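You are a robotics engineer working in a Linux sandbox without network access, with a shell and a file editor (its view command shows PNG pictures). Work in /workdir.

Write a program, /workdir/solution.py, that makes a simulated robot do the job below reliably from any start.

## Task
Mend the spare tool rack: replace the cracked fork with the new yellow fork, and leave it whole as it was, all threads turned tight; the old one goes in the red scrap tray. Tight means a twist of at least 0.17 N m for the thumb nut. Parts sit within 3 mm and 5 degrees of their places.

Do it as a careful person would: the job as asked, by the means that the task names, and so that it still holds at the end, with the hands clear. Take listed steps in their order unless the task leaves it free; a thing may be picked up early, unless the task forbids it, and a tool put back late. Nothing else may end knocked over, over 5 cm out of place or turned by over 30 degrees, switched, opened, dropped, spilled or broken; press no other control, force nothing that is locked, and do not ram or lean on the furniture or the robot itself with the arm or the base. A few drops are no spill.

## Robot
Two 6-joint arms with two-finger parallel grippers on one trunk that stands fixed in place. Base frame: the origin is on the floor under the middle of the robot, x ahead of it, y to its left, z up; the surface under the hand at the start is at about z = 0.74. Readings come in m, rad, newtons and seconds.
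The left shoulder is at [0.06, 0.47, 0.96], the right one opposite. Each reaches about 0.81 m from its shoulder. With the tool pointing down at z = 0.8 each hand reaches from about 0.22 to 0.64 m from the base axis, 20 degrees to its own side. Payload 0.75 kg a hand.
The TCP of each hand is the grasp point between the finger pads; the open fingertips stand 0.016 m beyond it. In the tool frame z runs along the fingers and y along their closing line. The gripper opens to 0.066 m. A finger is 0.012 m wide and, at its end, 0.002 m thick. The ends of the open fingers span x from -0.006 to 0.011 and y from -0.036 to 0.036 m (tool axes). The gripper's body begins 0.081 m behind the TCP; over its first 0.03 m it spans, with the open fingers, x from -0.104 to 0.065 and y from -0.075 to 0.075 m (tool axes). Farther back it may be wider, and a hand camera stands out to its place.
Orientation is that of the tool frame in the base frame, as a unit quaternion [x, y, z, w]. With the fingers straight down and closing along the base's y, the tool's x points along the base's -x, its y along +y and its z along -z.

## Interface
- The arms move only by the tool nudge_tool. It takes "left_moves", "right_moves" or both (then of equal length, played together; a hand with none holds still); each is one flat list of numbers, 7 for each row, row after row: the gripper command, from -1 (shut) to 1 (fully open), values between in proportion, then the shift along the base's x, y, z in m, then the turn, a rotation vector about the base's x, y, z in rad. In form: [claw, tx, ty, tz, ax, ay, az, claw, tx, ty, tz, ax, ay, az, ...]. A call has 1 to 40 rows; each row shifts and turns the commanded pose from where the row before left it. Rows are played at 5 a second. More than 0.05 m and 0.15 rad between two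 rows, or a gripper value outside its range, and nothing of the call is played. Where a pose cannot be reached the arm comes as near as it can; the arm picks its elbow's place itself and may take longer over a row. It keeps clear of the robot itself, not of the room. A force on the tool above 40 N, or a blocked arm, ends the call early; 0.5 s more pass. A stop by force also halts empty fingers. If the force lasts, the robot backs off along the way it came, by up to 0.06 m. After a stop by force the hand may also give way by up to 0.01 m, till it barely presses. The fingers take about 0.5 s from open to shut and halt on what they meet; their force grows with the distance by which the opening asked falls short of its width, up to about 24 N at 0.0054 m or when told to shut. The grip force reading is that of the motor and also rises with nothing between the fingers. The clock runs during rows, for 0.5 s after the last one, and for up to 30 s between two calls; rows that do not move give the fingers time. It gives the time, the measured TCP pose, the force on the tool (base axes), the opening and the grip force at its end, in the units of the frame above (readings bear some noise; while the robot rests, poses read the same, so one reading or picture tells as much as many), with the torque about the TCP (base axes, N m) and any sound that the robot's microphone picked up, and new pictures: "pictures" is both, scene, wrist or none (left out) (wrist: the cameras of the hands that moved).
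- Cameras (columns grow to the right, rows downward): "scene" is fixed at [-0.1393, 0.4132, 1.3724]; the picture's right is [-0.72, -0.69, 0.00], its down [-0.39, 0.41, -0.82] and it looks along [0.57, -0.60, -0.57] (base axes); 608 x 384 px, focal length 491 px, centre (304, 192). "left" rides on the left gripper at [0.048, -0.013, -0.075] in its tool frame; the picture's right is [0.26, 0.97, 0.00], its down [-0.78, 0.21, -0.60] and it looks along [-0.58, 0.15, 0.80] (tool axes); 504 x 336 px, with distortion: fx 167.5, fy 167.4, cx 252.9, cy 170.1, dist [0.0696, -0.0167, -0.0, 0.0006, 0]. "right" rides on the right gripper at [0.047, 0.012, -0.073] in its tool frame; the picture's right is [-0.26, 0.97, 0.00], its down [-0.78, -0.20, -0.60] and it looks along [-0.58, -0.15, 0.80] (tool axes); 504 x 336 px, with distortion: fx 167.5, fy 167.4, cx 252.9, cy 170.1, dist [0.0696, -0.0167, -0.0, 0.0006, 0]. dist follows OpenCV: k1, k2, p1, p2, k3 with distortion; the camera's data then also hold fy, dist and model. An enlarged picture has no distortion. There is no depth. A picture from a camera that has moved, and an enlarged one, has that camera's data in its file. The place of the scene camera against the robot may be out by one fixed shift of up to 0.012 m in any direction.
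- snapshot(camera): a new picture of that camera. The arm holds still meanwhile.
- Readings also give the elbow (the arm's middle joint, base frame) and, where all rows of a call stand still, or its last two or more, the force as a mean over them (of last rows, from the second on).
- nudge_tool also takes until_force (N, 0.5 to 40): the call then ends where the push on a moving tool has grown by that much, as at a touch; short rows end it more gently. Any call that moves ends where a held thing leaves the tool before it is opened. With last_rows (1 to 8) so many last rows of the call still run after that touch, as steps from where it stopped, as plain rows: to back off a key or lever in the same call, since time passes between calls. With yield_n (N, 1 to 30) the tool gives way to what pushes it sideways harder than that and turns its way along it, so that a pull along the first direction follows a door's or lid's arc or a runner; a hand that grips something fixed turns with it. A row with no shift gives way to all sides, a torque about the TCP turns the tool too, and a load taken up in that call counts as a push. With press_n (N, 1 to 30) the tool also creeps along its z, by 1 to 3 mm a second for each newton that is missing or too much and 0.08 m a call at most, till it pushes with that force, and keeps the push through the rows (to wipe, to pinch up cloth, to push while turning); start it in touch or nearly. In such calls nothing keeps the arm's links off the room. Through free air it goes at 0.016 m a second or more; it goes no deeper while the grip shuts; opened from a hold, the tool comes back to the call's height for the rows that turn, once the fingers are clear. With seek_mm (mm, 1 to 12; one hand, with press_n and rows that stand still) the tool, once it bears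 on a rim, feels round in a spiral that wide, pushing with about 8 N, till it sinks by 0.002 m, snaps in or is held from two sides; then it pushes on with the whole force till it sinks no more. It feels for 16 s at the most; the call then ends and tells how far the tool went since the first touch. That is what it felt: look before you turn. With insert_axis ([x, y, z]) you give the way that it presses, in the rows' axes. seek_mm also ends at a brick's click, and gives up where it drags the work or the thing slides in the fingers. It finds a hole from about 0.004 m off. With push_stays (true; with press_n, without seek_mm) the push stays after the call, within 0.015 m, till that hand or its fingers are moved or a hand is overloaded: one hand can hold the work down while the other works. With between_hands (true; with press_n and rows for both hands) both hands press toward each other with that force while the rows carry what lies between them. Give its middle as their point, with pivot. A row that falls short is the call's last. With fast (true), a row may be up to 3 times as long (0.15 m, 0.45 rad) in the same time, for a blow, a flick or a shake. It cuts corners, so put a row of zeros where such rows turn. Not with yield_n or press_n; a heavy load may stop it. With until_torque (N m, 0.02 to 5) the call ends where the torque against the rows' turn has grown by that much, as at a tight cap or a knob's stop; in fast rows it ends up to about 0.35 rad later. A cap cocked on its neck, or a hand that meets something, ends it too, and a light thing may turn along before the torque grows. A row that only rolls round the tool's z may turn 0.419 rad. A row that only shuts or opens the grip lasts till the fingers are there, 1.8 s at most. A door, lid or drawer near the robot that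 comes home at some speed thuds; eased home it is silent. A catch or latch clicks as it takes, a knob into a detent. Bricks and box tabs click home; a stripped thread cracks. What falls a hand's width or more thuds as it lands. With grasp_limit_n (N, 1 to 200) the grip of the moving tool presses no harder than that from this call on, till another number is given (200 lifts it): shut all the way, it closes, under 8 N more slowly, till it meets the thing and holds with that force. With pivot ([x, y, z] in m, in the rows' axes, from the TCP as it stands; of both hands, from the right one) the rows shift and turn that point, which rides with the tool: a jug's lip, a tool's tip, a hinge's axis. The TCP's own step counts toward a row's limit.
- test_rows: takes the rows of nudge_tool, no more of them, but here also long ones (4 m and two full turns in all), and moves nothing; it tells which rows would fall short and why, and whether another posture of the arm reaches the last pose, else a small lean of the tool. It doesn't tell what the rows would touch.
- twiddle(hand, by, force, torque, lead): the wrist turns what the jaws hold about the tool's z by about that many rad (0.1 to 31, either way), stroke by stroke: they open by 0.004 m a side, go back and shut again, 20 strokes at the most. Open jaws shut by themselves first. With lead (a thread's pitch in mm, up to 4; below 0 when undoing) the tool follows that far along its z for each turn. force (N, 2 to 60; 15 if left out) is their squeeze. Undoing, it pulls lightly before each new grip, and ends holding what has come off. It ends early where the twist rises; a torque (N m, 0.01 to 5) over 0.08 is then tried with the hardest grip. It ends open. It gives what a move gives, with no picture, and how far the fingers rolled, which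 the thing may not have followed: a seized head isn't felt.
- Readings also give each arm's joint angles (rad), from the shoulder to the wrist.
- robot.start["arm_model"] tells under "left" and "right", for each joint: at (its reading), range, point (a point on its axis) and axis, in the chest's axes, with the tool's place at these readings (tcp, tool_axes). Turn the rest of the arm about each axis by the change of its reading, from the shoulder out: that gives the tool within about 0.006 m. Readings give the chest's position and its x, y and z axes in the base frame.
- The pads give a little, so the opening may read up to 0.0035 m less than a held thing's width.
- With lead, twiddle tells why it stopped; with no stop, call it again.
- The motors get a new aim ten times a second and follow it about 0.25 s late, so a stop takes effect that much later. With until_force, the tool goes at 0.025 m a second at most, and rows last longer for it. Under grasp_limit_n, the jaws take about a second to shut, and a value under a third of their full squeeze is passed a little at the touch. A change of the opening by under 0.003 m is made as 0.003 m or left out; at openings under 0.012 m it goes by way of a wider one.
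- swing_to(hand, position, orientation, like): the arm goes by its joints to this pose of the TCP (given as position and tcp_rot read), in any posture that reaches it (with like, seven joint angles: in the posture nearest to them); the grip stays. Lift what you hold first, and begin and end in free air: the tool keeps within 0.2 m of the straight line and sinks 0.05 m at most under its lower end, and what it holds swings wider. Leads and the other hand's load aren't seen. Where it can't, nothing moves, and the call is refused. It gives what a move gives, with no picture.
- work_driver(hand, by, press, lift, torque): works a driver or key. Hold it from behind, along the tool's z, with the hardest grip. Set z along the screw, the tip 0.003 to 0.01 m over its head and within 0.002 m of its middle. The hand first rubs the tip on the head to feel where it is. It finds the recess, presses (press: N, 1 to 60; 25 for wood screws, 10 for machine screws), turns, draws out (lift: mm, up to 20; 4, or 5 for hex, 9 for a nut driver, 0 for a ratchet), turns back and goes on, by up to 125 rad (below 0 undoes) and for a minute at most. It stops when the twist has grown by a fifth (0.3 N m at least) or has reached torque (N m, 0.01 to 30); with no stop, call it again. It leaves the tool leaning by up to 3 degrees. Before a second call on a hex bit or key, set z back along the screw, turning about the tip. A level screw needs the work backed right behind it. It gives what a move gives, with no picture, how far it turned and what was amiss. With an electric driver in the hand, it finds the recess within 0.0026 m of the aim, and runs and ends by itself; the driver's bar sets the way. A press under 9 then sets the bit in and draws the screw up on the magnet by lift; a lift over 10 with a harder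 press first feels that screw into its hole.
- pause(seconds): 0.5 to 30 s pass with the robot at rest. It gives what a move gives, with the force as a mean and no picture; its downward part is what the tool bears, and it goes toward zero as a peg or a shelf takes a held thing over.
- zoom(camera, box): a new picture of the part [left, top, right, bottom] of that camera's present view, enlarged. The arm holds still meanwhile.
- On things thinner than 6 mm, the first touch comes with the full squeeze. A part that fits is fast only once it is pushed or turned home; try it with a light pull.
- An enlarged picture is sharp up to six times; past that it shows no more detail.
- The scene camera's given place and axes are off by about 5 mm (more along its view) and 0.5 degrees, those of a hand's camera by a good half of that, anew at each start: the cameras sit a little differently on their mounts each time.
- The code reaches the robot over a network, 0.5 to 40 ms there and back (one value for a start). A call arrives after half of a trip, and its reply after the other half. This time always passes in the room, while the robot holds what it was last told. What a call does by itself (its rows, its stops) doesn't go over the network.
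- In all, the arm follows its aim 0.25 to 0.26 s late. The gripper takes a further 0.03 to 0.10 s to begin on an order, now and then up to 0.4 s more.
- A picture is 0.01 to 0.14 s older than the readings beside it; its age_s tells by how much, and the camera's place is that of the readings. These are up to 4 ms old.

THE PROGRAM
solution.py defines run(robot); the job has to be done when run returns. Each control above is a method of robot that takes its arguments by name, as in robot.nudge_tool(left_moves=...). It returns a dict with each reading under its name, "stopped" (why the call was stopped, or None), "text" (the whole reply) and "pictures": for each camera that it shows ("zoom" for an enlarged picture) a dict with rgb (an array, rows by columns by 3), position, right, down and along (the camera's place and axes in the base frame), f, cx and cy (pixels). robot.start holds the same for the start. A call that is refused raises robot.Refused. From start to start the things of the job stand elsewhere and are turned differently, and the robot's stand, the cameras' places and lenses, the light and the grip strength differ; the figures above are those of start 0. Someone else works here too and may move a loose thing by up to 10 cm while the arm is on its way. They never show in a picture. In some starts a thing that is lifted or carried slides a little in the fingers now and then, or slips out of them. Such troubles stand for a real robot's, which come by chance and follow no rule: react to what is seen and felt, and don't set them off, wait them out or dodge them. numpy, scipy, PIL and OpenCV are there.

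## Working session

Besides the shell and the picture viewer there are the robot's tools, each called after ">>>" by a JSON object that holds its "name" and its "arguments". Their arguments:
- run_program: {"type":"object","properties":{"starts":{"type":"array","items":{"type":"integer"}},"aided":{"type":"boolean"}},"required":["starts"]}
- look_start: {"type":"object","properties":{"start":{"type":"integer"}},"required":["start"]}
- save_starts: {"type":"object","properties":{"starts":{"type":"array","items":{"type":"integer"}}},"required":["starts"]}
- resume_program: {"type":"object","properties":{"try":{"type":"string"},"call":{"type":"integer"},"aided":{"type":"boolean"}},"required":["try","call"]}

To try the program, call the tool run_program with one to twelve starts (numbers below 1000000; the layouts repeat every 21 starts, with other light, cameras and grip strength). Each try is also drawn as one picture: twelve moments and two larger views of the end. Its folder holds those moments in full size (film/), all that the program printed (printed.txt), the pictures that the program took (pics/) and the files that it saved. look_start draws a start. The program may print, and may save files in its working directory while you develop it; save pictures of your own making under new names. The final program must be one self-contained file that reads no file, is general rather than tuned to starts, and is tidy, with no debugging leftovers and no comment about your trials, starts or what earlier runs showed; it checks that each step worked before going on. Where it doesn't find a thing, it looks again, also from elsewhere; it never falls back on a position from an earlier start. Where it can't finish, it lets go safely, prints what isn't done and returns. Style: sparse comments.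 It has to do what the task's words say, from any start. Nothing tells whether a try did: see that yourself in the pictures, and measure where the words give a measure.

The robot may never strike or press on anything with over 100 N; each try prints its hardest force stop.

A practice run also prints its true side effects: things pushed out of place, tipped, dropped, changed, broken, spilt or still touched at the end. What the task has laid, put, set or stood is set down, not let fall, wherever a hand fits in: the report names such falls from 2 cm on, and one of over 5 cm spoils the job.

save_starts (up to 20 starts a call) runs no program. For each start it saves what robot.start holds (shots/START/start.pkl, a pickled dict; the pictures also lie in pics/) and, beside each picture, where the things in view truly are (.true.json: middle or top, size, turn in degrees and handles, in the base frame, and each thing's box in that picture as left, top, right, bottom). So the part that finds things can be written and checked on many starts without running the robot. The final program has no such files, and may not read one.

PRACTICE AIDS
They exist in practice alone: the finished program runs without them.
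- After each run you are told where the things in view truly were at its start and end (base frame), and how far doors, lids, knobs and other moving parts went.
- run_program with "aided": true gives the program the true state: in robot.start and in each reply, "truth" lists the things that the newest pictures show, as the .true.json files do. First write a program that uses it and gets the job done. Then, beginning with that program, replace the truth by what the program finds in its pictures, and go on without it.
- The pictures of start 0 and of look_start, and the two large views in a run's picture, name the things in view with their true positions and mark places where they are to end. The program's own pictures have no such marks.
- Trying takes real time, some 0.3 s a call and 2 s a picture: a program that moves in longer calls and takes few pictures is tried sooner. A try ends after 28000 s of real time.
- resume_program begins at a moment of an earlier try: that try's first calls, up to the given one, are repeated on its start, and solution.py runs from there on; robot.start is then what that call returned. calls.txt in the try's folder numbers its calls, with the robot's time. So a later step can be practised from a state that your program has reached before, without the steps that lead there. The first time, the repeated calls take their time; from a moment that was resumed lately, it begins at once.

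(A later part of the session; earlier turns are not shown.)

```bash
cd /workdir && sed -n 305,470p src/job.py
```

```text
            self.inspect(part)
            G = shift(*np.multiply(PROBES[misses % len(PROBES)], MM)) @ self.aim(part, over)
            hand.sink(G)
            self.note('over', hand, G, part)
            self.lower(hand, G, over[2, 3] - seat + .004)
            self.note('probe', hand, G, part)
            if part.pose[2, 3] < min(seat + .0035, (seat + STUD_TOP) / 2):
                return
            misses += np.linalg.norm((hand.tip - G)[:2, 3]) < .001
            hand.move(raised(G, .005), .003)
        raise Trouble(f'the {part.name} does not go onto the studs')

    def mount(self, part):
        if not self.fetch(part, self.rack_options(part)):
            return False
        hand = part.hand
        self.put_on(part, part.home[2, 3], np.pi * (abs(azimuth_of(part.hold.T)) > np.pi / 2))
        self.release(part)
        part.T, part.mounted = part.home, True
        hand.move(raised(hand.tip, STUD_TOP + .008 - hand.tip[2, 3]), .004)
        self.sight_rack(hand)
        T, share = self.measure(hand, part, LOOSE, firm=True)
        self.note('lies', hand, hand.tip, part)
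        if share < .4 or gap(T, part.home)[0] > .006:
            raise Lost(part)
        return True

    def plan_strokes(self, nut):
        """Tilt, middle azimuth, half swing and half roll of the stroke that turns this nut by the most notches."""
        hand, room = self.worker, self.station_room(nut)

        def free(stroke, phase, bend):
            poses = [self.nut_pose(nut, stroke, phase, z) for z in (nut.home[2, 3], STUD_TOP + .003)]
            return room.rate(hand, poses, NUT_OPENING) > .35 and hand.joints(poses[0])[2] > LIMITS[2, 0] + bend

        azimuths = np.arange(-96, 97, 6) + 30 * hand.sign
        for bend in (.28, .18, .07):
            best = 0, None
            for tilt in range(4, 42, 2):
                ok = np.flatnonzero(np.diff([0] + [free((tilt, a, 0, 0), 0, bend) for a in azimuths] + [0])).reshape(-1, 2)
                if not len(ok) or best[0] == 4:
                    continue
                low, high = azimuths[max(ok, key=np.diff) - (0, 1)]
                most = np.degrees(np.arcsin(min(np.sin(np.radians(SIDE_TILT)) / np.sin(np.radians(tilt)), 1)))
                for notches in range(best[0] + 1, 5):
                    swing = min(high - low, notches * NOTCH) / 2
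                    plan = tilt, (low + high) / 2, swing, notches * NOTCH / 2 - swing
                    if swing >= 15 and plan[3] <= most and all(free(plan, s, bend) for s in (-1, -.5, .5, 1)):
                        best = notches, plan
            if best[0]:
                return best[1]
        raise Trouble('a thumb nut is out of reach')

    def nut_pose(self, nut, plan, phase, z=None):
        tilt, azimuth, swing, roll = plan
        z = nut.T[2, 3] if z is None else z
        return shift(*nut.home[:2, 3], z) @ nut.grasp(self.worker, tilt, azimuth + phase * swing).T @ turn(z=-np.radians(phase * roll))

    def sweep(self, nut, plan, start, end, width, step=8., **options):
        n = int(abs(end - start) * (plan[2] + plan[3]) / step) + 1
        poses = [self.nut_pose(nut, plan, s) for s in np.linspace(start, end, n + 1)[1:]]
        return self.worker.follow(self.worker.path(poses), width=width, rest=1, **options)

    def reach_nut(self, nut, plan):
        hand = self.worker
        self.make_way(hand)
        self.travel(hand, self.nut_pose(nut, plan, 0, STUD_TOP + .012) @ shift(z=-.03), NUT_OPENING)
        self.sight(hand, nut)
        hand.settle(self.nut_pose(nut, plan, 0) @ shift(z=-.018), .0015)
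        self.sight(hand, nut)
        T, share = self.measure(hand, nut, ON_STUD, firm=True)
        if share < .4:
            raise Lost(nut)
        self.screw(nut, np.clip(nut.T[2, 3], T[2, 3] - .0015, T[2, 3] + .0015))
        hand.settle(self.nut_pose(nut, plan, 0))

    def screw(self, nut, z):
        nut.T = shift(*nut.home[:2, 3], np.clip(z, nut.home[2, 3], THREAD_TOP))

    def leave_nut(self):
        hand = self.worker
        hand.relax()
        hand.grip(NUT_OPENING)
        hand.move(raised(hand.tip, .025), .006)

    def wind_back(self, nut, plan, start, end):
        """Go back with open fingers; True if the hand ends at the right height."""
        hand, T = self.worker, self.nut_pose(nut, plan, end)
        self.sweep(nut, plan, start, end, NUT_OPENING, 12.)
        hand.settle(T, .0015, tries=3)
        hand.settle(T, .003, tries=4)
        self.note('ready', hand, T, nut)
        return abs(hand.tip[2, 3] - T[2, 3]) < .003

    def turn_nut(self, nut, plan, start, end):
        """Turn the nut with shut fingers; False if the hand is stopped or loses it."""
        done = self.sweep(nut, plan, start, end, 0)
        self.screw(nut, nut.T[2, 3] + round((end - start) * (plan[2] + plan[3]) / NOTCH) * NOTCH / 360 * LEAD)
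        self.note('turned', self.worker, self.nut_pose(nut, plan, end), nut)
        return done and self.worker.width > nut.width - .004

    def comes_off(self, nut):
        hand, start = self.worker, self.worker.tip
        for height in (.005, .008):
            hand.move(raised(start, height), .005)
            self.note('pulled', hand, start, nut)
            if hand.tip[2, 3] > start[2, 3] + .003:
                return hand.width > nut.width - .004
        hand.relax()
        return False

    def unscrew(self, nut):
        if not nut.mounted:
            return True
        hand, plan = self.worker, nut.stroke
        self.note(f'plan {plan}', hand, hand.tip, nut)
        self.reach_nut(nut, plan)
        phase, spare = 0, .4
        while spare > 0:
            self.wind_back(nut, plan, phase, -1)
            if not self.turn_nut(nut, plan, -1, 1):
                break
            phase, spare = 1, spare - (nut.T[2, 3] >= THREAD_TOP) * (plan[2] + plan[3]) / 180
        else:
            held = Grasp(hand, inv(nut.T) @ hand.tip, nut.width)
            if self.comes_off(nut):
                nut.hold = held
                self.lift(nut)
                return True
        self.leave_nut()
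        return False

    def start_nut(self, nut):
        if nut.mounted:
            return True
        if not self.fetch(nut, self.rack_options(nut)):
            return False
        tilt, azimuth, swing, _ = nut.stroke
        phase, plan = min(1, 30 / swing), (tilt, azimuth, swing, 0)
        self.put_on(nut, THREAD_TOP, np.radians(azimuth + phase * swing) - azimuth_of(nut.hold.T))
        self.screw(nut, THREAD_TOP - .002)
        self.turn_nut(nut, plan, phase, -1)
        self.check_hold(self.worker)
        if self.comes_off(nut):
            return False
        self.screw(nut, THREAD_TOP - (phase + 1) * swing / 360 * LEAD)
        nut.hold, nut.mounted = None, True
        self.leave_nut()
        return True

    def twist_nut(self, nut, plan):
        """One stroke in short steps, cut short once the twist is past its peak; gives that twist and the phase."""
        hand, peak = self.worker, 0.
        phases = np.linspace(1, -1, int(plan[2] / 3) + 1)
        for start, end in zip(phases, phases[1:]):
            holds = self.turn_nut(nut, plan, start, end)
            now = hand.torque @ hand.read[:3, 2] / hand.read[2, 2]
            peak = max(peak, now)
            self.note(f'twist {now:.2f}', hand, self.nut_pose(nut, plan, end), nut)
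            drift = np.linalg.norm((hand.tip - self.nut_pose(nut, plan, end))[:2, 3])
            if not holds or drift > .005 or peak > 1.5 * TIGHT or peak > max(TIGHT, now + .04):
                break
        hand.relax()
        return peak, end

    def tighten(self, nut):
```

```bash
cd /workdir && cat src/arm.py src/eye.py src/find.py
```

```text
import numpy as np
from scipy.spatial.transform import Rotation as Rot
from vis import *

UPPER, FOREARM, HAND = np.array([.06, 0, .3]), .3, .1997
LIMITS = np.array([[-3.0, 3.0], [-1.75, 1.17], [.5, 3.0], [-2.9, 2.9], [.15, 2.12], [-3.0, 3.0]])
STIFFNESS = np.array([43, 265, 227, 78, 37, 10.4])
LEVERS = np.array([.55, .55, .4, .2, .2, .05])
WRIST_TO_TOOL = turn(y=np.pi / 2)
OPEN = .066


class Trouble(Exception):
    pass


def between(A, B, t):
    v = Rot.from_matrix(B[:3, :3] @ A[:3, :3].T).as_rotvec()
    return pose(turn(*t * v)[:3, :3] @ A[:3, :3], A[:3, 3] + t * (B[:3, 3] - A[:3, 3]))


def gap(A, B):
    d = untwist(inv(A) @ B)
    return np.linalg.norm(d[:3]), np.linalg.norm(d[3:])


class Chain:
    def __init__(self, name):
        self.name, self.sign = name, -1 if name == 'left' else 1
        self.shoulder = np.array([.06, -.47 * self.sign, .96])

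    def frames(self, q):
        s = self.sign
        steps = [turn(y=q[1]), shift(*UPPER) @ turn(y=q[2] - np.pi / 2), shift(FOREARM) @ turn(x=s * q[3]),
                 turn(y=q[4]), turn(x=s * q[5])]
        out = [pose(None, self.shoulder) @ turn(z=s * q[0])]
        for step in steps:
            out.append(out[-1] @ step)
        return out

    def fk(self, q):
        return self.frames(q)[-1] @ shift(HAND) @ WRIST_TO_TOOL

    def torques(self, q, force, reach=HAND):
        """Joint torques of a force (base axes) that acts this far from the wrist."""
        F, s = self.frames(q), self.sign
        axes = [s * F[0][:3, 2], F[1][:3, 1], F[2][:3, 1], s * F[3][:3, 0], F[4][:3, 1], s * F[5][:3, 0]]
        return (np.cross(apply(F[5], (reach, 0, 0)) - np.array(F)[:, :3, 3], force) * axes).sum(1)

    def solve(self, T):
        v = T[:3, 3] - HAND * T[:3, 2] - self.shoulder
        upper, offset = np.linalg.norm(UPPER), np.arctan2(UPPER[0], UPPER[2])
        bend = np.arccos(np.clip((v @ v - upper ** 2 - FOREARM ** 2) / (2 * upper * FOREARM), -1, 1))
        rise = np.arctan2(v[2], np.hypot(*v[:2])) \
            + np.arctan2(FOREARM * np.sin(bend), upper + FOREARM * np.cos(bend))
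        waist, lean, elbow = np.arctan2(v[1], v[0]), np.pi / 2 - rise - offset, bend + offset
        A = (inv(turn(z=waist) @ turn(y=lean + elbow - np.pi / 2)) @ T @ inv(WRIST_TO_TOOL))[:3, :3]
        return np.array([self.sign * waist, lean, elbow, self.sign * np.arctan2(A[1, 0], -A[2, 0]),
                         np.arccos(np.clip(A[0, 0], -1, 1)), self.sign * np.arctan2(A[0, 1], A[0, 2])])


class Arm(Chain):
    """Steers an arm by its joints, making up for their sag and friction."""

    def __init__(self, rig, name):
        super().__init__(name)
        self.rig, self.claw, self.load = rig, 1., 0.
        self.trim = np.zeros((2, 6))
        self.note(rig.robot.start)
        self.cmd = self.q.copy()

    def note(self, reply):
        get = lambda key: reply[f'{self.name}_{key}']
        self.read = pose(Rot.from_quat(get('tcp_rot')).as_matrix(), get('position'))
        self.q, self.width, self.force = self.solve(self.read), get('width'), np.array(get('ft_force'))
        self.torque = np.array(get('torque'))

    def lag(self, q, way):
        """How far each joint stays beyond its command when it goes up (1), down (-1) or stands (0)."""
        lever = self.torques(q, (0, 0, -1), .1)
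        middle = MM * (np.array([0, -2, 7, 0, 0, 0]) + np.array([0, 53, 0, 60, 30, 0]) * lever)
        half = MM * (np.array([2.3, 5, 9, 4, 5.5, 4.5]) + np.array([0, 30, 0, 0, 0, 0]) * abs(lever))
        weight = self.torques(q, (0, 0, -self.load)) / STIFFNESS
        return middle + weight - way * half + (1 + way) / 2 * self.trim[0] + (1 - way) / 2 * self.trim[1]

    def swing(self, q):
        T = self.fk(q)
        self.rig.call('swing_to', hand=self.name, position=T[:3, 3].tolist(), like=np.insert(q, 2, 0).tolist(),
                      orientation=Rot.from_matrix(T[:3, :3]).as_quat().tolist())
        self.cmd = q.copy()

    def play(self, steps, **options):
        """Play (joint command, opening) steps; False if the robot stopped early."""
        rows, last = [], self.fk(self.cmd)
        for q, width in steps:
            T = self.fk(q)
            d, a = T[:3, 3] - last[:3, 3], Rot.from_matrix(T[:3, :3] @ last[:3, :3].T).as_rotvec()
            n = int(max(np.linalg.norm(d) / .048, np.linalg.norm(a) / .145)) + 1
            self.claw = self.claw if width is None else float(np.clip(2 * width / OPEN - 1, -1, 1))
            rows += [([self.claw, *np.round(d / n, 7), *np.round(a / n, 7)], q)] * n
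            last = T
        for k in range(0, len(rows), 40):
            flat = [float(x) for row, _ in rows[k:k + 40] for x in row]
            reply = self.rig.call('nudge_tool', **{self.name + '_moves': flat}, pictures='none', **options)
            self.cmd = rows[k:k + 40][-1][1].copy()
            if reply['stopped']:
                print(f'{self.name} hand: {reply["stopped"]}')
                self.swing(self.q - self.lag(self.q, 0))
                return False
        return True

    def steps(self, path, force=(0, 0, 0), slack=.0003):
        """Commands that take the joints along a path, and the way each joint last went."""
        out, q, way = [], self.q, np.zeros(6)
        for k, aim in enumerate(path):
            ahead = path[min(k + 2, len(path) - 1)] - q
            new = np.where((abs(ahead) * LEVERS > slack) | (way * ahead > 0), np.sign(ahead), 0)
            push = self.torques(aim, force) / STIFFNESS
            if k == 0:
                out.append((q - self.lag(q, new) + push, None))
            way, q = new, np.where(new * (aim - q) > 0, aim, q)
            out.append((q - self.lag(q, way) + push, None))
        return out, way

    def follow(self, path, rest=2, learn=0., force=(0, 0, 0), slack=.0003, width=None, **options):
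        steps, way = self.steps(path, force, slack)
        first = [] if width is None else [(self.cmd, width)]
        done = self.play(first + steps + steps[-1:] * rest, **options)
        if done:
            miss = np.clip(self.q - path[-1], -.01, .01)
            self.trim = np.clip(self.trim + learn * miss * [way > 0, way < 0], -.018, .018)
        return done

    def grip(self, width, **options):
        self.play([(self.cmd, width)], **options)
        return self.width

    def relax(self):
        self.play([(self.q - self.lag(self.q, 0), None)])
from arm import *
from model import *

FULL, WIDE, TIPS = (20, 0, 484, 309), (60, 10, 444, 266), (170, 90, 340, 203)
TIP = shift(.003, 0, .016)
# What the motors' readings may be off by: the rack's pose, the joints' zeros, their give, and a local rest.
DOUBT = np.array([.02, .02, .006, .005, .005, .06] + [.03] * 6 + [.01, .05, .03, .03] + [.0006] * 3 + [.002] * 3)


def tool(p, azimuth=0, tilt=0):
    """Pose of the fingertips at p, the hand leaning by tilt toward -x turned by azimuth (degrees)."""
    return pose(None, p) @ turn(z=np.radians(azimuth)) @ turn(y=np.pi - np.radians(tilt))


class Hand(Arm):
    """An arm that learns from its camera where its fingertips truly are in the rack's frame."""

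    def __init__(self, rig, name):
        super().__init__(rig, name)
        self.camera = inv(self.read) @ View(rig.robot.start['pictures'][name]).T
        self.mount, self.base = inv(TIP) @ self.camera, np.eye(4)
        self.x, self.P, self.seen_at = np.zeros(len(DOUBT)), np.diag(DOUBT ** 2), self.q

    def tip_at(self, q, x=None):
        x = self.x if x is None else x
        give = np.r_[0, x[12:16], 0] * self.torques(q, (0, 0, -1), .1)
        return twist(x[:6]) @ self.base @ self.fk(q + x[6:12] + give) @ TIP @ twist(x[16:] * self.nearness(q))

    def nearness(self, q):
        return np.exp(-np.sum(np.square(q - self.seen_at)) / .3)

    @property
    def tip(self):
        return self.tip_at(self.q)

    def joints(self, T):
        """The joint readings that put the fingertips at T, or None."""
        aim = inv(twist(self.x[:6]) @ self.base)
        exact = self.solve(aim @ T @ inv(TIP))
        if exact[2] < LIMITS[2, 0] - .05:
            return None
        q = exact - self.x[6:12]
        for _ in range(2):
            q = q + exact - self.solve(aim @ self.tip_at(q) @ inv(TIP))
        return q if (q > LIMITS[:, 0]).all() and (q < LIMITS[:, 1]).all() else None

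    def path(self, poses):
        out = [self.joints(T) for T in poses]
        if any(q is None for q in out):
            raise Trouble('a pose is out of reach')
        return out

    def line(self, T, step=.02, start=None):
        start = self.tip if start is None else start
        d, a = gap(start, T)
        n = int(max(d / step, a / (6 * step))) + 1
        return [between(start, T, (k + 1) / n) for k in range(n)]

    def move(self, T, step=.02, **options):
        return self.follow(self.path(self.line(T, step)), **options)

    def settle(self, T, tolerance=.0008, point=(0, 0, 0), tries=6):
        """Move to T in free air until a point of the hand is within the tolerance."""
        miss = lambda: np.linalg.norm(apply(self.tip, point) - apply(T, point))
        for _ in range(tries):
            if miss() < tolerance and gap(self.tip, T)[1] < .012:
                break
            self.move(T, .006 if miss() < .03 else .02, learn=.35 if miss() < .03 else 0, slack=tolerance / 2)
        return miss()

    def sink(self, T, tolerance=.0007):
        """Come down onto T in free air, so that the joints can go on downward without turning back."""
        for _ in range(4):
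            self.move(raised(T, .005), .004, learn=.2)
            self.move(T, .003, learn=.4)
            if np.linalg.norm((self.tip - T)[:3, 3] * (1, 1, .3)) < tolerance:
                break

    def look(self, box=WIDE):
        view = View(self.rig.robot.zoom(camera=self.name, box=list(box))['pictures']['zoom'])
        self.read = view.T @ inv(self.camera)
        self.q = self.solve(self.read)
        return view

    def calibrate(self):
        view, parts = self.look(TIPS), fingers(self.width)
        along = self.mount[:3, 2]
        for seed in (0, .006, -.006, .012, -.012):
            K, share, _ = fit([(view, self.mount)], parts, pose(None, seed * along), spread_of(*[.005] * 3, *[.003] * 3),
                              reaches=(36, 24, 12, 6, 3, 3), pivot=self.mount)
            if share > .8:
                self.mount = inv(K) @ self.mount
                return True
        return False

    def jacobian(self, q):
        back = inv(self.tip_at(q))
        return np.array([untwist(back @ self.tip_at(q, self.x + 1e-5 * e)) / 1e-5 for e in np.eye(len(DOUBT))]).T

    def doubt(self, q):
        J = self.jacobian(q)
        return np.sqrt(np.diag(J @ self.P @ J.T) @ [1, 1, 1, .01, .01, .01])

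    def locate(self, parts, held=(), view=None, least=.55, guess=None):
        """Correct the hand's own pose by a picture of the rack; returns how well the picture fitted."""
        self.view = view = view or self.look()
        keep = np.r_[np.ones(16), np.full(6, .9 * self.nearness(self.q))]
        self.x, self.P = self.x * keep, self.P * np.outer(keep, keep) + np.diag((1 - keep ** 2) * DOUBT ** 2)
        self.seen_at = self.q
        T, J = self.tip, self.jacobian(self.q)
        S = J @ self.P @ J.T
        others = [(m, T @ L) for m, L in fingers(self.width) + list(held)]
        for reaches in [(10, 5, 3)] * int(guess is not None or self.doubt(self.q) < .003) + [(30, 20, 12, 6, 3), (50, 36, 24, 16, 10, 6, 3)]:
            G, share, left = fit([(view, T @ self.mount)], parts, np.eye(4), S, others, reaches, T, guess)
            if share > least:
                gain = self.P @ J.T @ np.linalg.inv(S)
                self.x = self.x + gain @ untwist(inv(T) @ inv(G) @ T)
                self.P = self.P - gain @ (S - left) @ gain.T
                break
        return share


class Rig:
    def __init__(self, robot):
        self.robot = robot
        self.hands = [Hand(self, name) for name in ('left', 'right')]

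    def call(self, control, **arguments):
        self.reply = getattr(self.robot, control)(**arguments)
        for hand in self.hands:
            hand.note(self.reply)
        return self.reply
from model import *

CELL, UNSEEN = .0025, .3


def likeness(view, look, hidden):
    """How much each pixel looks like the material rather than like the table, from 0 to 1."""
    if look == RED:
        like = (view.red - .55) / .2
    elif look == DARK:
        table = ~hidden & (view.yellow > .2) & (view.yellow < .7)
        level = np.median(view.bright[table]) if table.any() else 0
        like = np.minimum((level - view.bright - .15) / .3, (.45 - view.yellow) / .15)
    else:
        like = np.minimum((view.yellow - .5) / .2, (1. - view.red) / .2)
    return np.where(hidden, UNSEEN, np.clip(like, 0, 1)).astype(np.float32)


def stencil(parts, yaw):
    """Kernel that weighs the parts, seen from above, against a band around them."""
    size = int(max(np.linalg.norm(apply(L, m.verts)[:, :2], axis=1).max() for m, L in parts) / CELL) + 6
    inner = np.zeros((2 * size + 1,) * 2, np.uint8)
    for mesh, L in parts:
        P = apply(turn(z=yaw) @ L, mesh.verts)[:, :2] / CELL + size
        for face in mesh.faces:
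            cv2.fillPoly(inner, [np.round(P[face] * 16).astype(np.int32)], 1, shift=4)
    band = cv2.dilate(inner, np.ones((9, 9), np.uint8)) - inner
    inner = cv2.erode(inner, np.ones((2, 2), np.uint8))
    return (inner / inner.sum() - band / band.sum()).astype(np.float32)


def candidates(view, C, parts, z, area, yaws, others=()):
    """Scores and poses, best first, at which level parts with their base at height z match the picture."""
    index, _ = render(view, [(m, inv(C) @ L) for m, L in others])
    hidden = cv2.dilate((index >= 0).astype(np.uint8), np.ones((7, 7), np.uint8)) > 0
    xs, ys = np.arange(*area[:2], CELL), np.arange(*area[2:], CELL)
    height = z + .6 * max(m.verts[:, 2].max() for m, _ in parts)
    P = apply(inv(C), np.stack([*np.meshgrid(xs, ys), np.full((len(ys), len(xs)), height)], -1))
    uv = np.clip(view.project(P), -10, 2000).astype(np.float32)
    plan = cv2.remap(likeness(view, parts[0][0].look, hidden), uv[..., 0], uv[..., 1], cv2.INTER_LINEAR,
                     borderValue=UNSEEN)
    scores = np.array([cv2.filter2D(plan, -1, stencil(parts, yaw), borderType=cv2.BORDER_CONSTANT) for yaw in yaws])
    best, out = scores.max(0), []
    for _ in range(3):
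        j, i = np.unravel_index(best.argmax(), best.shape)
        out.append((best[j, i], shift(xs[i], ys[j], z) @ turn(z=yaws[scores[:, j, i].argmax()])))
        best[max(j - 8, 0):j + 9, max(i - 8, 0):i + 9] = -1
    return out


def redness(view, C, T):
    """Median redness of the plate of a fork at T."""
    spots = np.array([(x, y, FORK_H) for x in (-.034, -.028, -.022, -.016) for y in (-.026, -.019, -.012, .012, .019, .026)])
    uv = view.project(apply(inv(C) @ T, spots))
    red, yellow = (map_coordinates(im, uv.T[::-1], order=1, mode='constant') for im in (view.red, view.yellow))
    return np.median(red[yellow > .6]) if (yellow > .6).sum() > 3 else np.nan
```

```bash
cd /workdir && cat src/vis.py src/model.py
```

```text
import cv2
import numpy as np
from scipy.ndimage import map_coordinates
from scipy.spatial import ConvexHull
from scipy.spatial.transform import Rotation as Rot

MM = 0.001
UNKNOWN, YELLOW, ORANGE, BRASS, DARK, WHITE, STEEL, TABLE, FINGER, RED = range(10)
# Look of each material: yellowness, log brightness, redness, and how far that brightness can be trusted.
LOOKS = np.array([[.2, 0, 0, 0], [1.05, .5, 0, .7], [.95, .2, 0, .6], [1., -.1, 0, .5], [.05, -.9, 0, 1], [0, .5, 0, .8],
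                  [.2, -.1, 0, .4], [.35, 0, 0, .8], [.05, -1.4, 0, 1], [.55, 0, .6, .5]])


def pose(R=None, p=(0, 0, 0)):
    T = np.eye(4)
    T[:3, 3] = p
    if R is not None:
        T[:3, :3] = R
    return T


def shift(x=0., y=0., z=0.):
    return pose(None, (x, y, z))


def turn(x=0., y=0., z=0.):
    return pose(cv2.Rodrigues(np.array([x, y, z], float))[0])


def raised(T, height):
    return shift(z=height) @ T


def twist(v):
    return pose(turn(*v[3:])[:3, :3], v[:3])


def untwist(T):
    return np.r_[T[:3, 3], Rot.from_matrix(T[:3, :3]).as_rotvec()]


def inv(T):
    return pose(T[:3, :3].T, -T[:3, :3].T @ T[:3, 3])


def apply(T, P):
    return np.asarray(P) @ T[:3, :3].T + T[:3, 3]


def first(pair):
    return pair[0]


def spread_of(*sigmas):
    return np.diag(np.square(sigmas))


class Mesh:
    """Closed surface of flat faces, wound anticlockwise as seen from outside; given in mm."""

    def __init__(self, verts, faces, look, trust=1.):
        self.verts, self.faces, self.look, self.trust = np.array(verts, float) * MM, faces, look, trust
        self.centres = np.array([self.verts[f].mean(0) for f in faces])
        n = np.array([np.cross(self.verts[f], self.verts[np.roll(f, -1)]).sum(0) for f in faces])
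        self.normals = n / np.linalg.norm(n, axis=1)[:, None]
        owner = {(a, b): k for k, f in enumerate(faces) for a, b in zip(f, np.roll(f, -1))}
        self.edges = np.array([(a, b, k, owner[b, a]) for (a, b), k in owner.items() if (b, a) in owner])


def loft(rings, look, trust=1.):
    n, m = len(rings[0]), len(rings)
    faces = [list(range(n))[::-1], list(range(n * (m - 1), n * m))]
    faces += [[j * n + i, j * n + (i + 1) % n, (j + 1) * n + (i + 1) % n, (j + 1) * n + i]
              for j in range(m - 1) for i in range(n)]
    return Mesh(np.concatenate(rings), faces, look, trust)


def prism(outline, z0, z1, look, trust=1.):
    return loft([[(x, y, z) for x, y in outline] for z in (z0, z1)], look, trust)


def box(x0, x1, y0, y1, z0, z1, look, trust=1.):
    return prism([(x0, y0), (x1, y0), (x1, y1), (x0, y1)], z0, z1, look, trust)


def lathe(profile, look, trust=1., n=20, at=(0, 0)):
    a = np.arange(n) * 2 * np.pi / n
    return loft([np.c_[at[0] + r * np.cos(a), at[1] + r * np.sin(a), np.full(n, z)] for r, z in profile], look, trust)


def hull(points, look, trust=1.):
    P = np.array(points, float)
    H = ConvexHull(P)
    faces = [list(f if np.cross(P[f[1]] - P[f[0]], P[f[2]] - P[f[0]]) @ e[:3] > 0 else f[::-1])
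             for f, e in zip(H.simplices, H.equations)]
    return Mesh(P, faces, look, trust)


class View:
    """An undistorted picture with the camera's reported pose."""

    def __init__(self, pic):
        self.rgb, self.f = np.asarray(pic['rgb']), pic['f']
        self.c = np.array([pic['cx'], pic['cy']]) - .5
        if pic.get('dist') is not None:
            K = np.array([[self.f, 0, self.c[0]], [0, pic.get('fy', self.f), self.c[1]], [0, 0, 1]])
            new = np.array([[self.f, 0, self.c[0]], [0, self.f, self.c[1]], [0, 0, 1]])
            self.rgb = cv2.undistort(self.rgb, K, np.array(pic['dist'], float), None, new)
        axes = np.array([pic['right'], pic['down'], pic['along']], float).T
        self.T = pose(Rot.from_matrix(axes).as_matrix(), pic['position'])
        self.h, self.w = self.rgb.shape[:2]
        r, g, b = np.moveaxis(cv2.GaussianBlur(self.rgb.astype(np.float32), (0, 0), .8), 2, 0)
        light = (r + g + b) / 3 + 14
        glare = np.clip((g - 215) / 40, 0, 1) * np.clip((g - b - 20) / 40, 0, 1)
        self.yellow = np.maximum(((r + g) / 2 - b) / light, .9 * glare)
        self.red, self.bright = (r - g) / light, np.log(light)

    def project(self, P):
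        return self.f * P[..., :2] / np.maximum(P[..., 2:], 1e-3) + self.c

    def inside(self, uv, margin=2):
        return (uv > margin).all(-1) & (uv < (self.w - 1 - margin, self.h - 1 - margin)).all(-1)


def render(view, items):
    """Index and inverse depth of the nearest of the (mesh, pose in the camera) items at each pixel."""
    index = np.full((view.h, view.w), -1, np.int16)
    near = np.zeros((view.h, view.w), np.float32)
    xs, ys = (np.arange(view.w) - view.c[0]) / view.f, (np.arange(view.h) - view.c[1]) / view.f
    for k, (mesh, T) in enumerate(items):
        P = apply(T, mesh.verts)
        uv = view.project(P)
        if P[:, 2].max() < .01 or (uv.max(0) < 0).any() or (uv.min(0) > (view.w, view.h)).any():
            continue
        N = mesh.normals @ T[:3, :3].T
        d = (N * apply(T, mesh.centres)).sum(1)
        for j in np.flatnonzero(d < -1e-6):
            Q = P[mesh.faces[j]]
            if Q[:, 2].min() < .008:
                Q = clip_near(Q, .008)
                if len(Q) < 3:
                    continue
            q = view.project(Q)
            x0, y0 = np.maximum(np.floor(q.min(0)).astype(int), 0)
            x1, y1 = np.minimum(np.ceil(q.max(0)).astype(int) + 1, (view.w, view.h))
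            if x1 <= x0 or y1 <= y0:
                continue
            mask = np.zeros((y1 - y0, x1 - x0), np.uint8)
            cv2.fillPoly(mask, [np.round((q - (x0, y0)) * 16).astype(np.int32)], 1, shift=4)
            w = (N[j, 0] * xs[None, x0:x1] + N[j, 1] * ys[y0:y1, None] + N[j, 2]) / d[j]
            w = np.clip(w, 1 / Q[:, 2].max(), 1 / Q[:, 2].min())
            win = (mask > 0) & (w > near[y0:y1, x0:x1])
            near[y0:y1, x0:x1][win] = w[win]
            index[y0:y1, x0:x1][win] = k
    return index, near


def clip_near(Q, z):
    out = []
    for a, b in zip(Q, np.roll(Q, -1, 0)):
        if a[2] >= z:
            out.append(a)
        if (a[2] >= z) != (b[2] >= z):
            out.append(a + (b - a) * (z - a[2]) / (b[2] - a[2]))
    return np.array(out)


def outline(view, items, count, spacing=4.):
    """Visible outline points of the first count items: place, tangent, expected contrast, trust."""
    index, near = render(view, items)
    looks = np.array([m.look for m, _ in items] + [UNKNOWN])
    hidden = cv2.dilate((looks[index] == FINGER).astype(np.uint8), np.ones((9, 9), np.uint8)) > 0
    rows = []
    for k, (mesh, T) in enumerate(items[:count]):
        if mesh.trust <= 0 or not (index == k).any():
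            continue
        P = apply(T, mesh.verts)
        front = ((mesh.normals @ T[:3, :3].T) * apply(T, mesh.centres)).sum(1) < 0
        e = mesh.edges[front[mesh.edges[:, 2]] & ~front[mesh.edges[:, 3]]]
        e = e[np.minimum(P[e[:, 0], 2], P[e[:, 1], 2]) > .008]
        A, B = P[e[:, 0]], P[e[:, 1]]
        length = np.minimum(np.linalg.norm(view.project(A) - view.project(B), axis=1), 2000)
        n = np.diff(np.r_[0, np.round(np.cumsum(length) / spacing)]).astype(int)
        if not n.sum():
            continue
        i = np.repeat(np.arange(len(e)), n)
        t = np.concatenate([(np.arange(m) + .5) / m for m in n if m])[:, None]
        X = 1 / ((1 - t) / A[i, 2:] + t / B[i, 2:]) * ((1 - t) * A[i] / A[i, 2:] + t * B[i] / B[i, 2:])
        D = (B - A)[i] / np.linalg.norm((B - A)[i], axis=1)[:, None]
        uv, normal = image_line(view, X, D)
        ok = view.inside(uv, 5)
        X, D, uv, normal = X[ok], D[ok], uv[ok], normal[ok]
        at = lambda image, s: image[tuple(np.round(uv + s * normal).astype(int).T[::-1])]
        ok = (at(index, -1.5) == k) & (at(index, 2.2) != k) & (at(near, 2.2) < 1 / (X[:, 2] * (1 - 5 / view.f)))
        ok &= looks[at(index, 2.2)] != mesh.look
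        ok &= at(near, -1.5) < 1 / (X[:, 2] * (1 - 20 / view.f))
        if mesh.look != FINGER:
            ok &= ~at(hidden, 0)
        outer = LOOKS[looks[at(index, 2.2)]]
        contrast = LOOKS[mesh.look, :3] - outer[:, :3]
        contrast[:, 1] *= .7 * np.minimum(LOOKS[mesh.look, 3], outer[:, 3])
        if mesh.look in (FINGER, DARK):
            contrast[outer[:, 3] == 0] = (0, -.6, 0)
        ok &= np.linalg.norm(contrast, axis=1) > .25
        rows.append(np.c_[X, D, contrast, np.full(len(X), mesh.trust)][ok])
    return np.concatenate(rows) if rows else np.zeros((0, 10))


def image_line(view, X, D):
    uv = view.project(X)
    t = view.project(X + 1e-4 * D) - uv
    t /= np.linalg.norm(t, axis=1)[:, None] + 1e-12
    return uv, np.c_[-t[:, 1], t[:, 0]]


def edge_scores(view, uv, normal, contrast, reach):
    s = np.arange(-reach - 1, reach + 2.)
    along = np.c_[normal[:, 1], -normal[:, 0]]
    pts = uv[:, None, None] + s[None, :, None, None] * normal[:, None, None] \
        + np.array([-1.5, 0, 1.5])[None, None, :, None] * along[:, None, None]
    grid = [pts[..., 1], pts[..., 0]]
    unit = contrast / np.linalg.norm(contrast, axis=1)[:, None]
    line = sum(w * unit[:, i:i + 1] * map_coordinates(im, grid, order=1, mode='nearest').mean(2)
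               for i, (w, im) in enumerate(((1, view.yellow), (.7, view.bright), (1, view.red))))
    return s[1:-1], line[:, :-2] - line[:, 2:]


def find_edges(view, uv, normal, contrast, reach):
    s, score = edge_scores(view, uv, normal, contrast, reach)
    peak = (score[:, 1:-1] >= score[:, :-2]) & (score[:, 1:-1] >= score[:, 2:])
    j = 1 + np.argmax(peak * np.minimum(score[:, 1:-1], .35) * np.exp(-.5 * (s[1:-1] / (.8 * reach)) ** 2), 1)
    a, b, c = (score[np.arange(len(j)), j + o] for o in (-1, 0, 1))
    ok = (b >= a) & (b >= c) & (b > .06)
    return s[j] + np.clip(.5 * (a - c) / np.minimum(a - 2 * b + c, -1e-6), -.5, .5), ok * np.clip(b / .2, 0, 1)


def fit(views, parts, T, spread, others=(), reaches=(12, 6, 3), pivot=None, guess=None):
    """Refine the pose T of a rigid group of (mesh, pose) parts, seen in (view, camera pose) pairs.

    spread is the prior's covariance about the pivot. Returns the pose, the share of the outline that lies
    on an edge, and the covariance that is left."""
    pivot = np.eye(4) if pivot is None else pivot
    prior, G = T @ pivot, (T if guess is None else guess) @ pivot
    W = np.linalg.inv(spread)
    H, share = W, 0.
    for reach in reaches:
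        seen = []
        for view, C in views:
            items = [(m, inv(C) @ G @ inv(pivot) @ L) for m, L in parts] + [(m, inv(C) @ L) for m, L in others]
            o = outline(view, items, len(parts))
            back = inv(G) @ C
            if len(o):
                seen.append((view, C, apply(back, o[:, :3]), o[:, 3:6] @ back[:3, :3].T, o[:, 6:9], o[:, 9]))
        if not seen:
            break
        for _ in range(2):
            found = []
            for view, C, X, D, contrast, trust in seen:
                A = inv(C) @ G
                uv, normal = image_line(view, apply(A, X), D @ A[:3, :3].T)
                s, w = find_edges(view, uv, normal, contrast, reach)
                found.append((uv + s[:, None] * normal, normal, w * trust))
            for width in (1., .6, .4, .4):
                H, g, hits, total = W.copy(), -W @ untwist(inv(prior) @ G), 0., 0.
                for (view, C, X, _, _, trust), (target, normal, w) in zip(seen, found):
                    A = inv(C) @ G
                    P = apply(A, X)
                    r = ((target - view.project(P)) * normal).sum(1)
                    dP = view.f / P[:, 2:] * np.c_[normal, -(normal * P[:, :2]).sum(1) / P[:, 2]] @ A[:3, :3]
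                    J = np.c_[dP, np.cross(X, dP)]
                    weight = w / (1 + (r / (width * reach * .5)) ** 2) ** 2 / 2.5 ** 2
                    H += J.T @ (J * weight[:, None])
                    g += J.T @ (weight * r)
                    hits += (trust * (w > 0) * (abs(r) < np.maximum(1.5, .0006 * view.f / P[:, 2]))).sum()
                    total += trust.sum()
                G = G @ twist(np.linalg.solve(H, g))
                share = hits / total
    return twist(untwist(G @ inv(pivot))), share, np.linalg.inv(H)
from vis import *

# Rack frame: origin between the studs of the middle fork on the rail's top, x to the back, z up.
PITCH, STUD_Y, SEAT_X, TABLE_Z, RAIL_Z = .1085, .022, -.057, -.105, .845
FORK_H, STRIP_H, FLAT, KNOB_Z = .009, .008, .0215, .0776


def fork_mesh(look):
    arc = [(-57 + 19 * np.cos(a), 19 * np.sin(a)) for a in np.linspace(np.pi / 2, .39, 6)]
    half = [(25, 32), (-62, 31.9), (-80, 31.4), (-98, 30.3), (-99.7, 28.5), (-99.7, 24), (-98, 22.3),
            (-74.5, 16.1), (-62, 18.9)] + arc + [(-28, 6.1)]
    return prism(half + [(x, -y) for x, y in half[::-1]], 0, 9, look)


FORK, OLD_FORK = fork_mesh(YELLOW), fork_mesh(ORANGE)
STRIP = box(-9, 9, -31, 31, 0, 8, DARK, .7)
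NUT = lathe([(7, 0), (7, 4), (11, 4.01), (11, 14)], BRASS, .7)
STUD = lathe([(3, 0), (3, 26.5), (2, 28)], STEEL, 0, 10)
RAIL = box(-33, 25, -154, 154, -99, 0, WHITE, .3)
BASE = box(-37.5, 32, -179, 179, -105, -99, DARK, .3)
HOLDER = [lathe([(15.4, 12), (8.6, 60)], STEEL, .3),
          lathe([(23, 9), (23, 12)], STEEL, .3),
          lathe([(18, -2), (18, 9)], STEEL, 0),
          lathe([(23, -5), (23, -2)], STEEL, 0),
          lathe([(12, -15), (12, -5)], STEEL, 0),
          lathe([(8, 60.5), (7.8, 64.6), (4, 64.61), (4, 74.5), (5.7, 76), (5.7, 79.3), (4, 81.6)], DARK, .5, 12),
          lathe([(17, -42), (17, -20)], DARK, .3),
          lathe([(5, -75), (5, -42)], BRASS, 0, 8)]
TABLE_TOP = box(-250, 60, -700, 350, -200, -105, TABLE, 0)
TRAY = [box(-79, 79, -61, 61, 0, 2, RED), box(-79, -75, -61, 61, 0, 25, RED), box(75, 79, -61, 61, 0, 25, RED),
        box(-79, 79, -61, -57, 0, 25, RED), box(-79, 79, 57, 61, 0, 25, RED)]


def station(y, fork=FORK, strip=True, nuts=(-1, 1), holder=True):
    parts = [(STUD, shift(0, y + s * STUD_Y)) for s in (-1, 1) if s not in nuts]
    parts += [(NUT, shift(0, y + s * STUD_Y, FORK_H + STRIP_H)) for s in nuts]
    parts += [(fork, shift(0, y))] if fork else []
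    parts += [(STRIP, shift(0, y, FORK_H))] if strip else []
    return parts + ([(m, shift(SEAT_X, y)) for m in HOLDER] if holder else [])


def rack_parts(**middle):
    return station(0, **middle) + station(PITCH) + station(-PITCH) + [(m, np.eye(4)) for m in (RAIL, BASE, TABLE_TOP)]


def finger_meshes(s):
    flip = lambda ring: [(x, s * y, z) for x, y, z in ring[::s]]
    tip = loft([flip([(-13.1, 3, -14), (13.4, 3, -14), (13.4, 15.9, -14), (-6, 14, -14)]),
                flip([(-2.1, 0, 15.9), (7.7, 0, 16), (7.7, 1.95, 16), (-2.1, 1.95, 15.9)])], FINGER)
    neck = [(-12.5, 3.3, -13), (13, 3.3, -13), (13, 15, -13), (-25, 6, -50), (17, 6, -38), (17, 27, -38), (-20, 25, -50)]
    root = [(-22, 6, -50), (-22, 26, -50)] + [(x, y, z) for x, z in ((18, -35), (28, -42), (28, -52), (20, -82), (-16, -82))
                                              for y in (4, 27)]
    return [tip] + [hull(flip(part), FINGER, 0) for part in (neck, root)]


FINGERS = {s: finger_meshes(s) for s in (-1, 1)}


def fingers(width):
    return [(m, shift(-.003, s * width / 2, -.016)) for s in (-1, 1) for m in FINGERS[s]]
```

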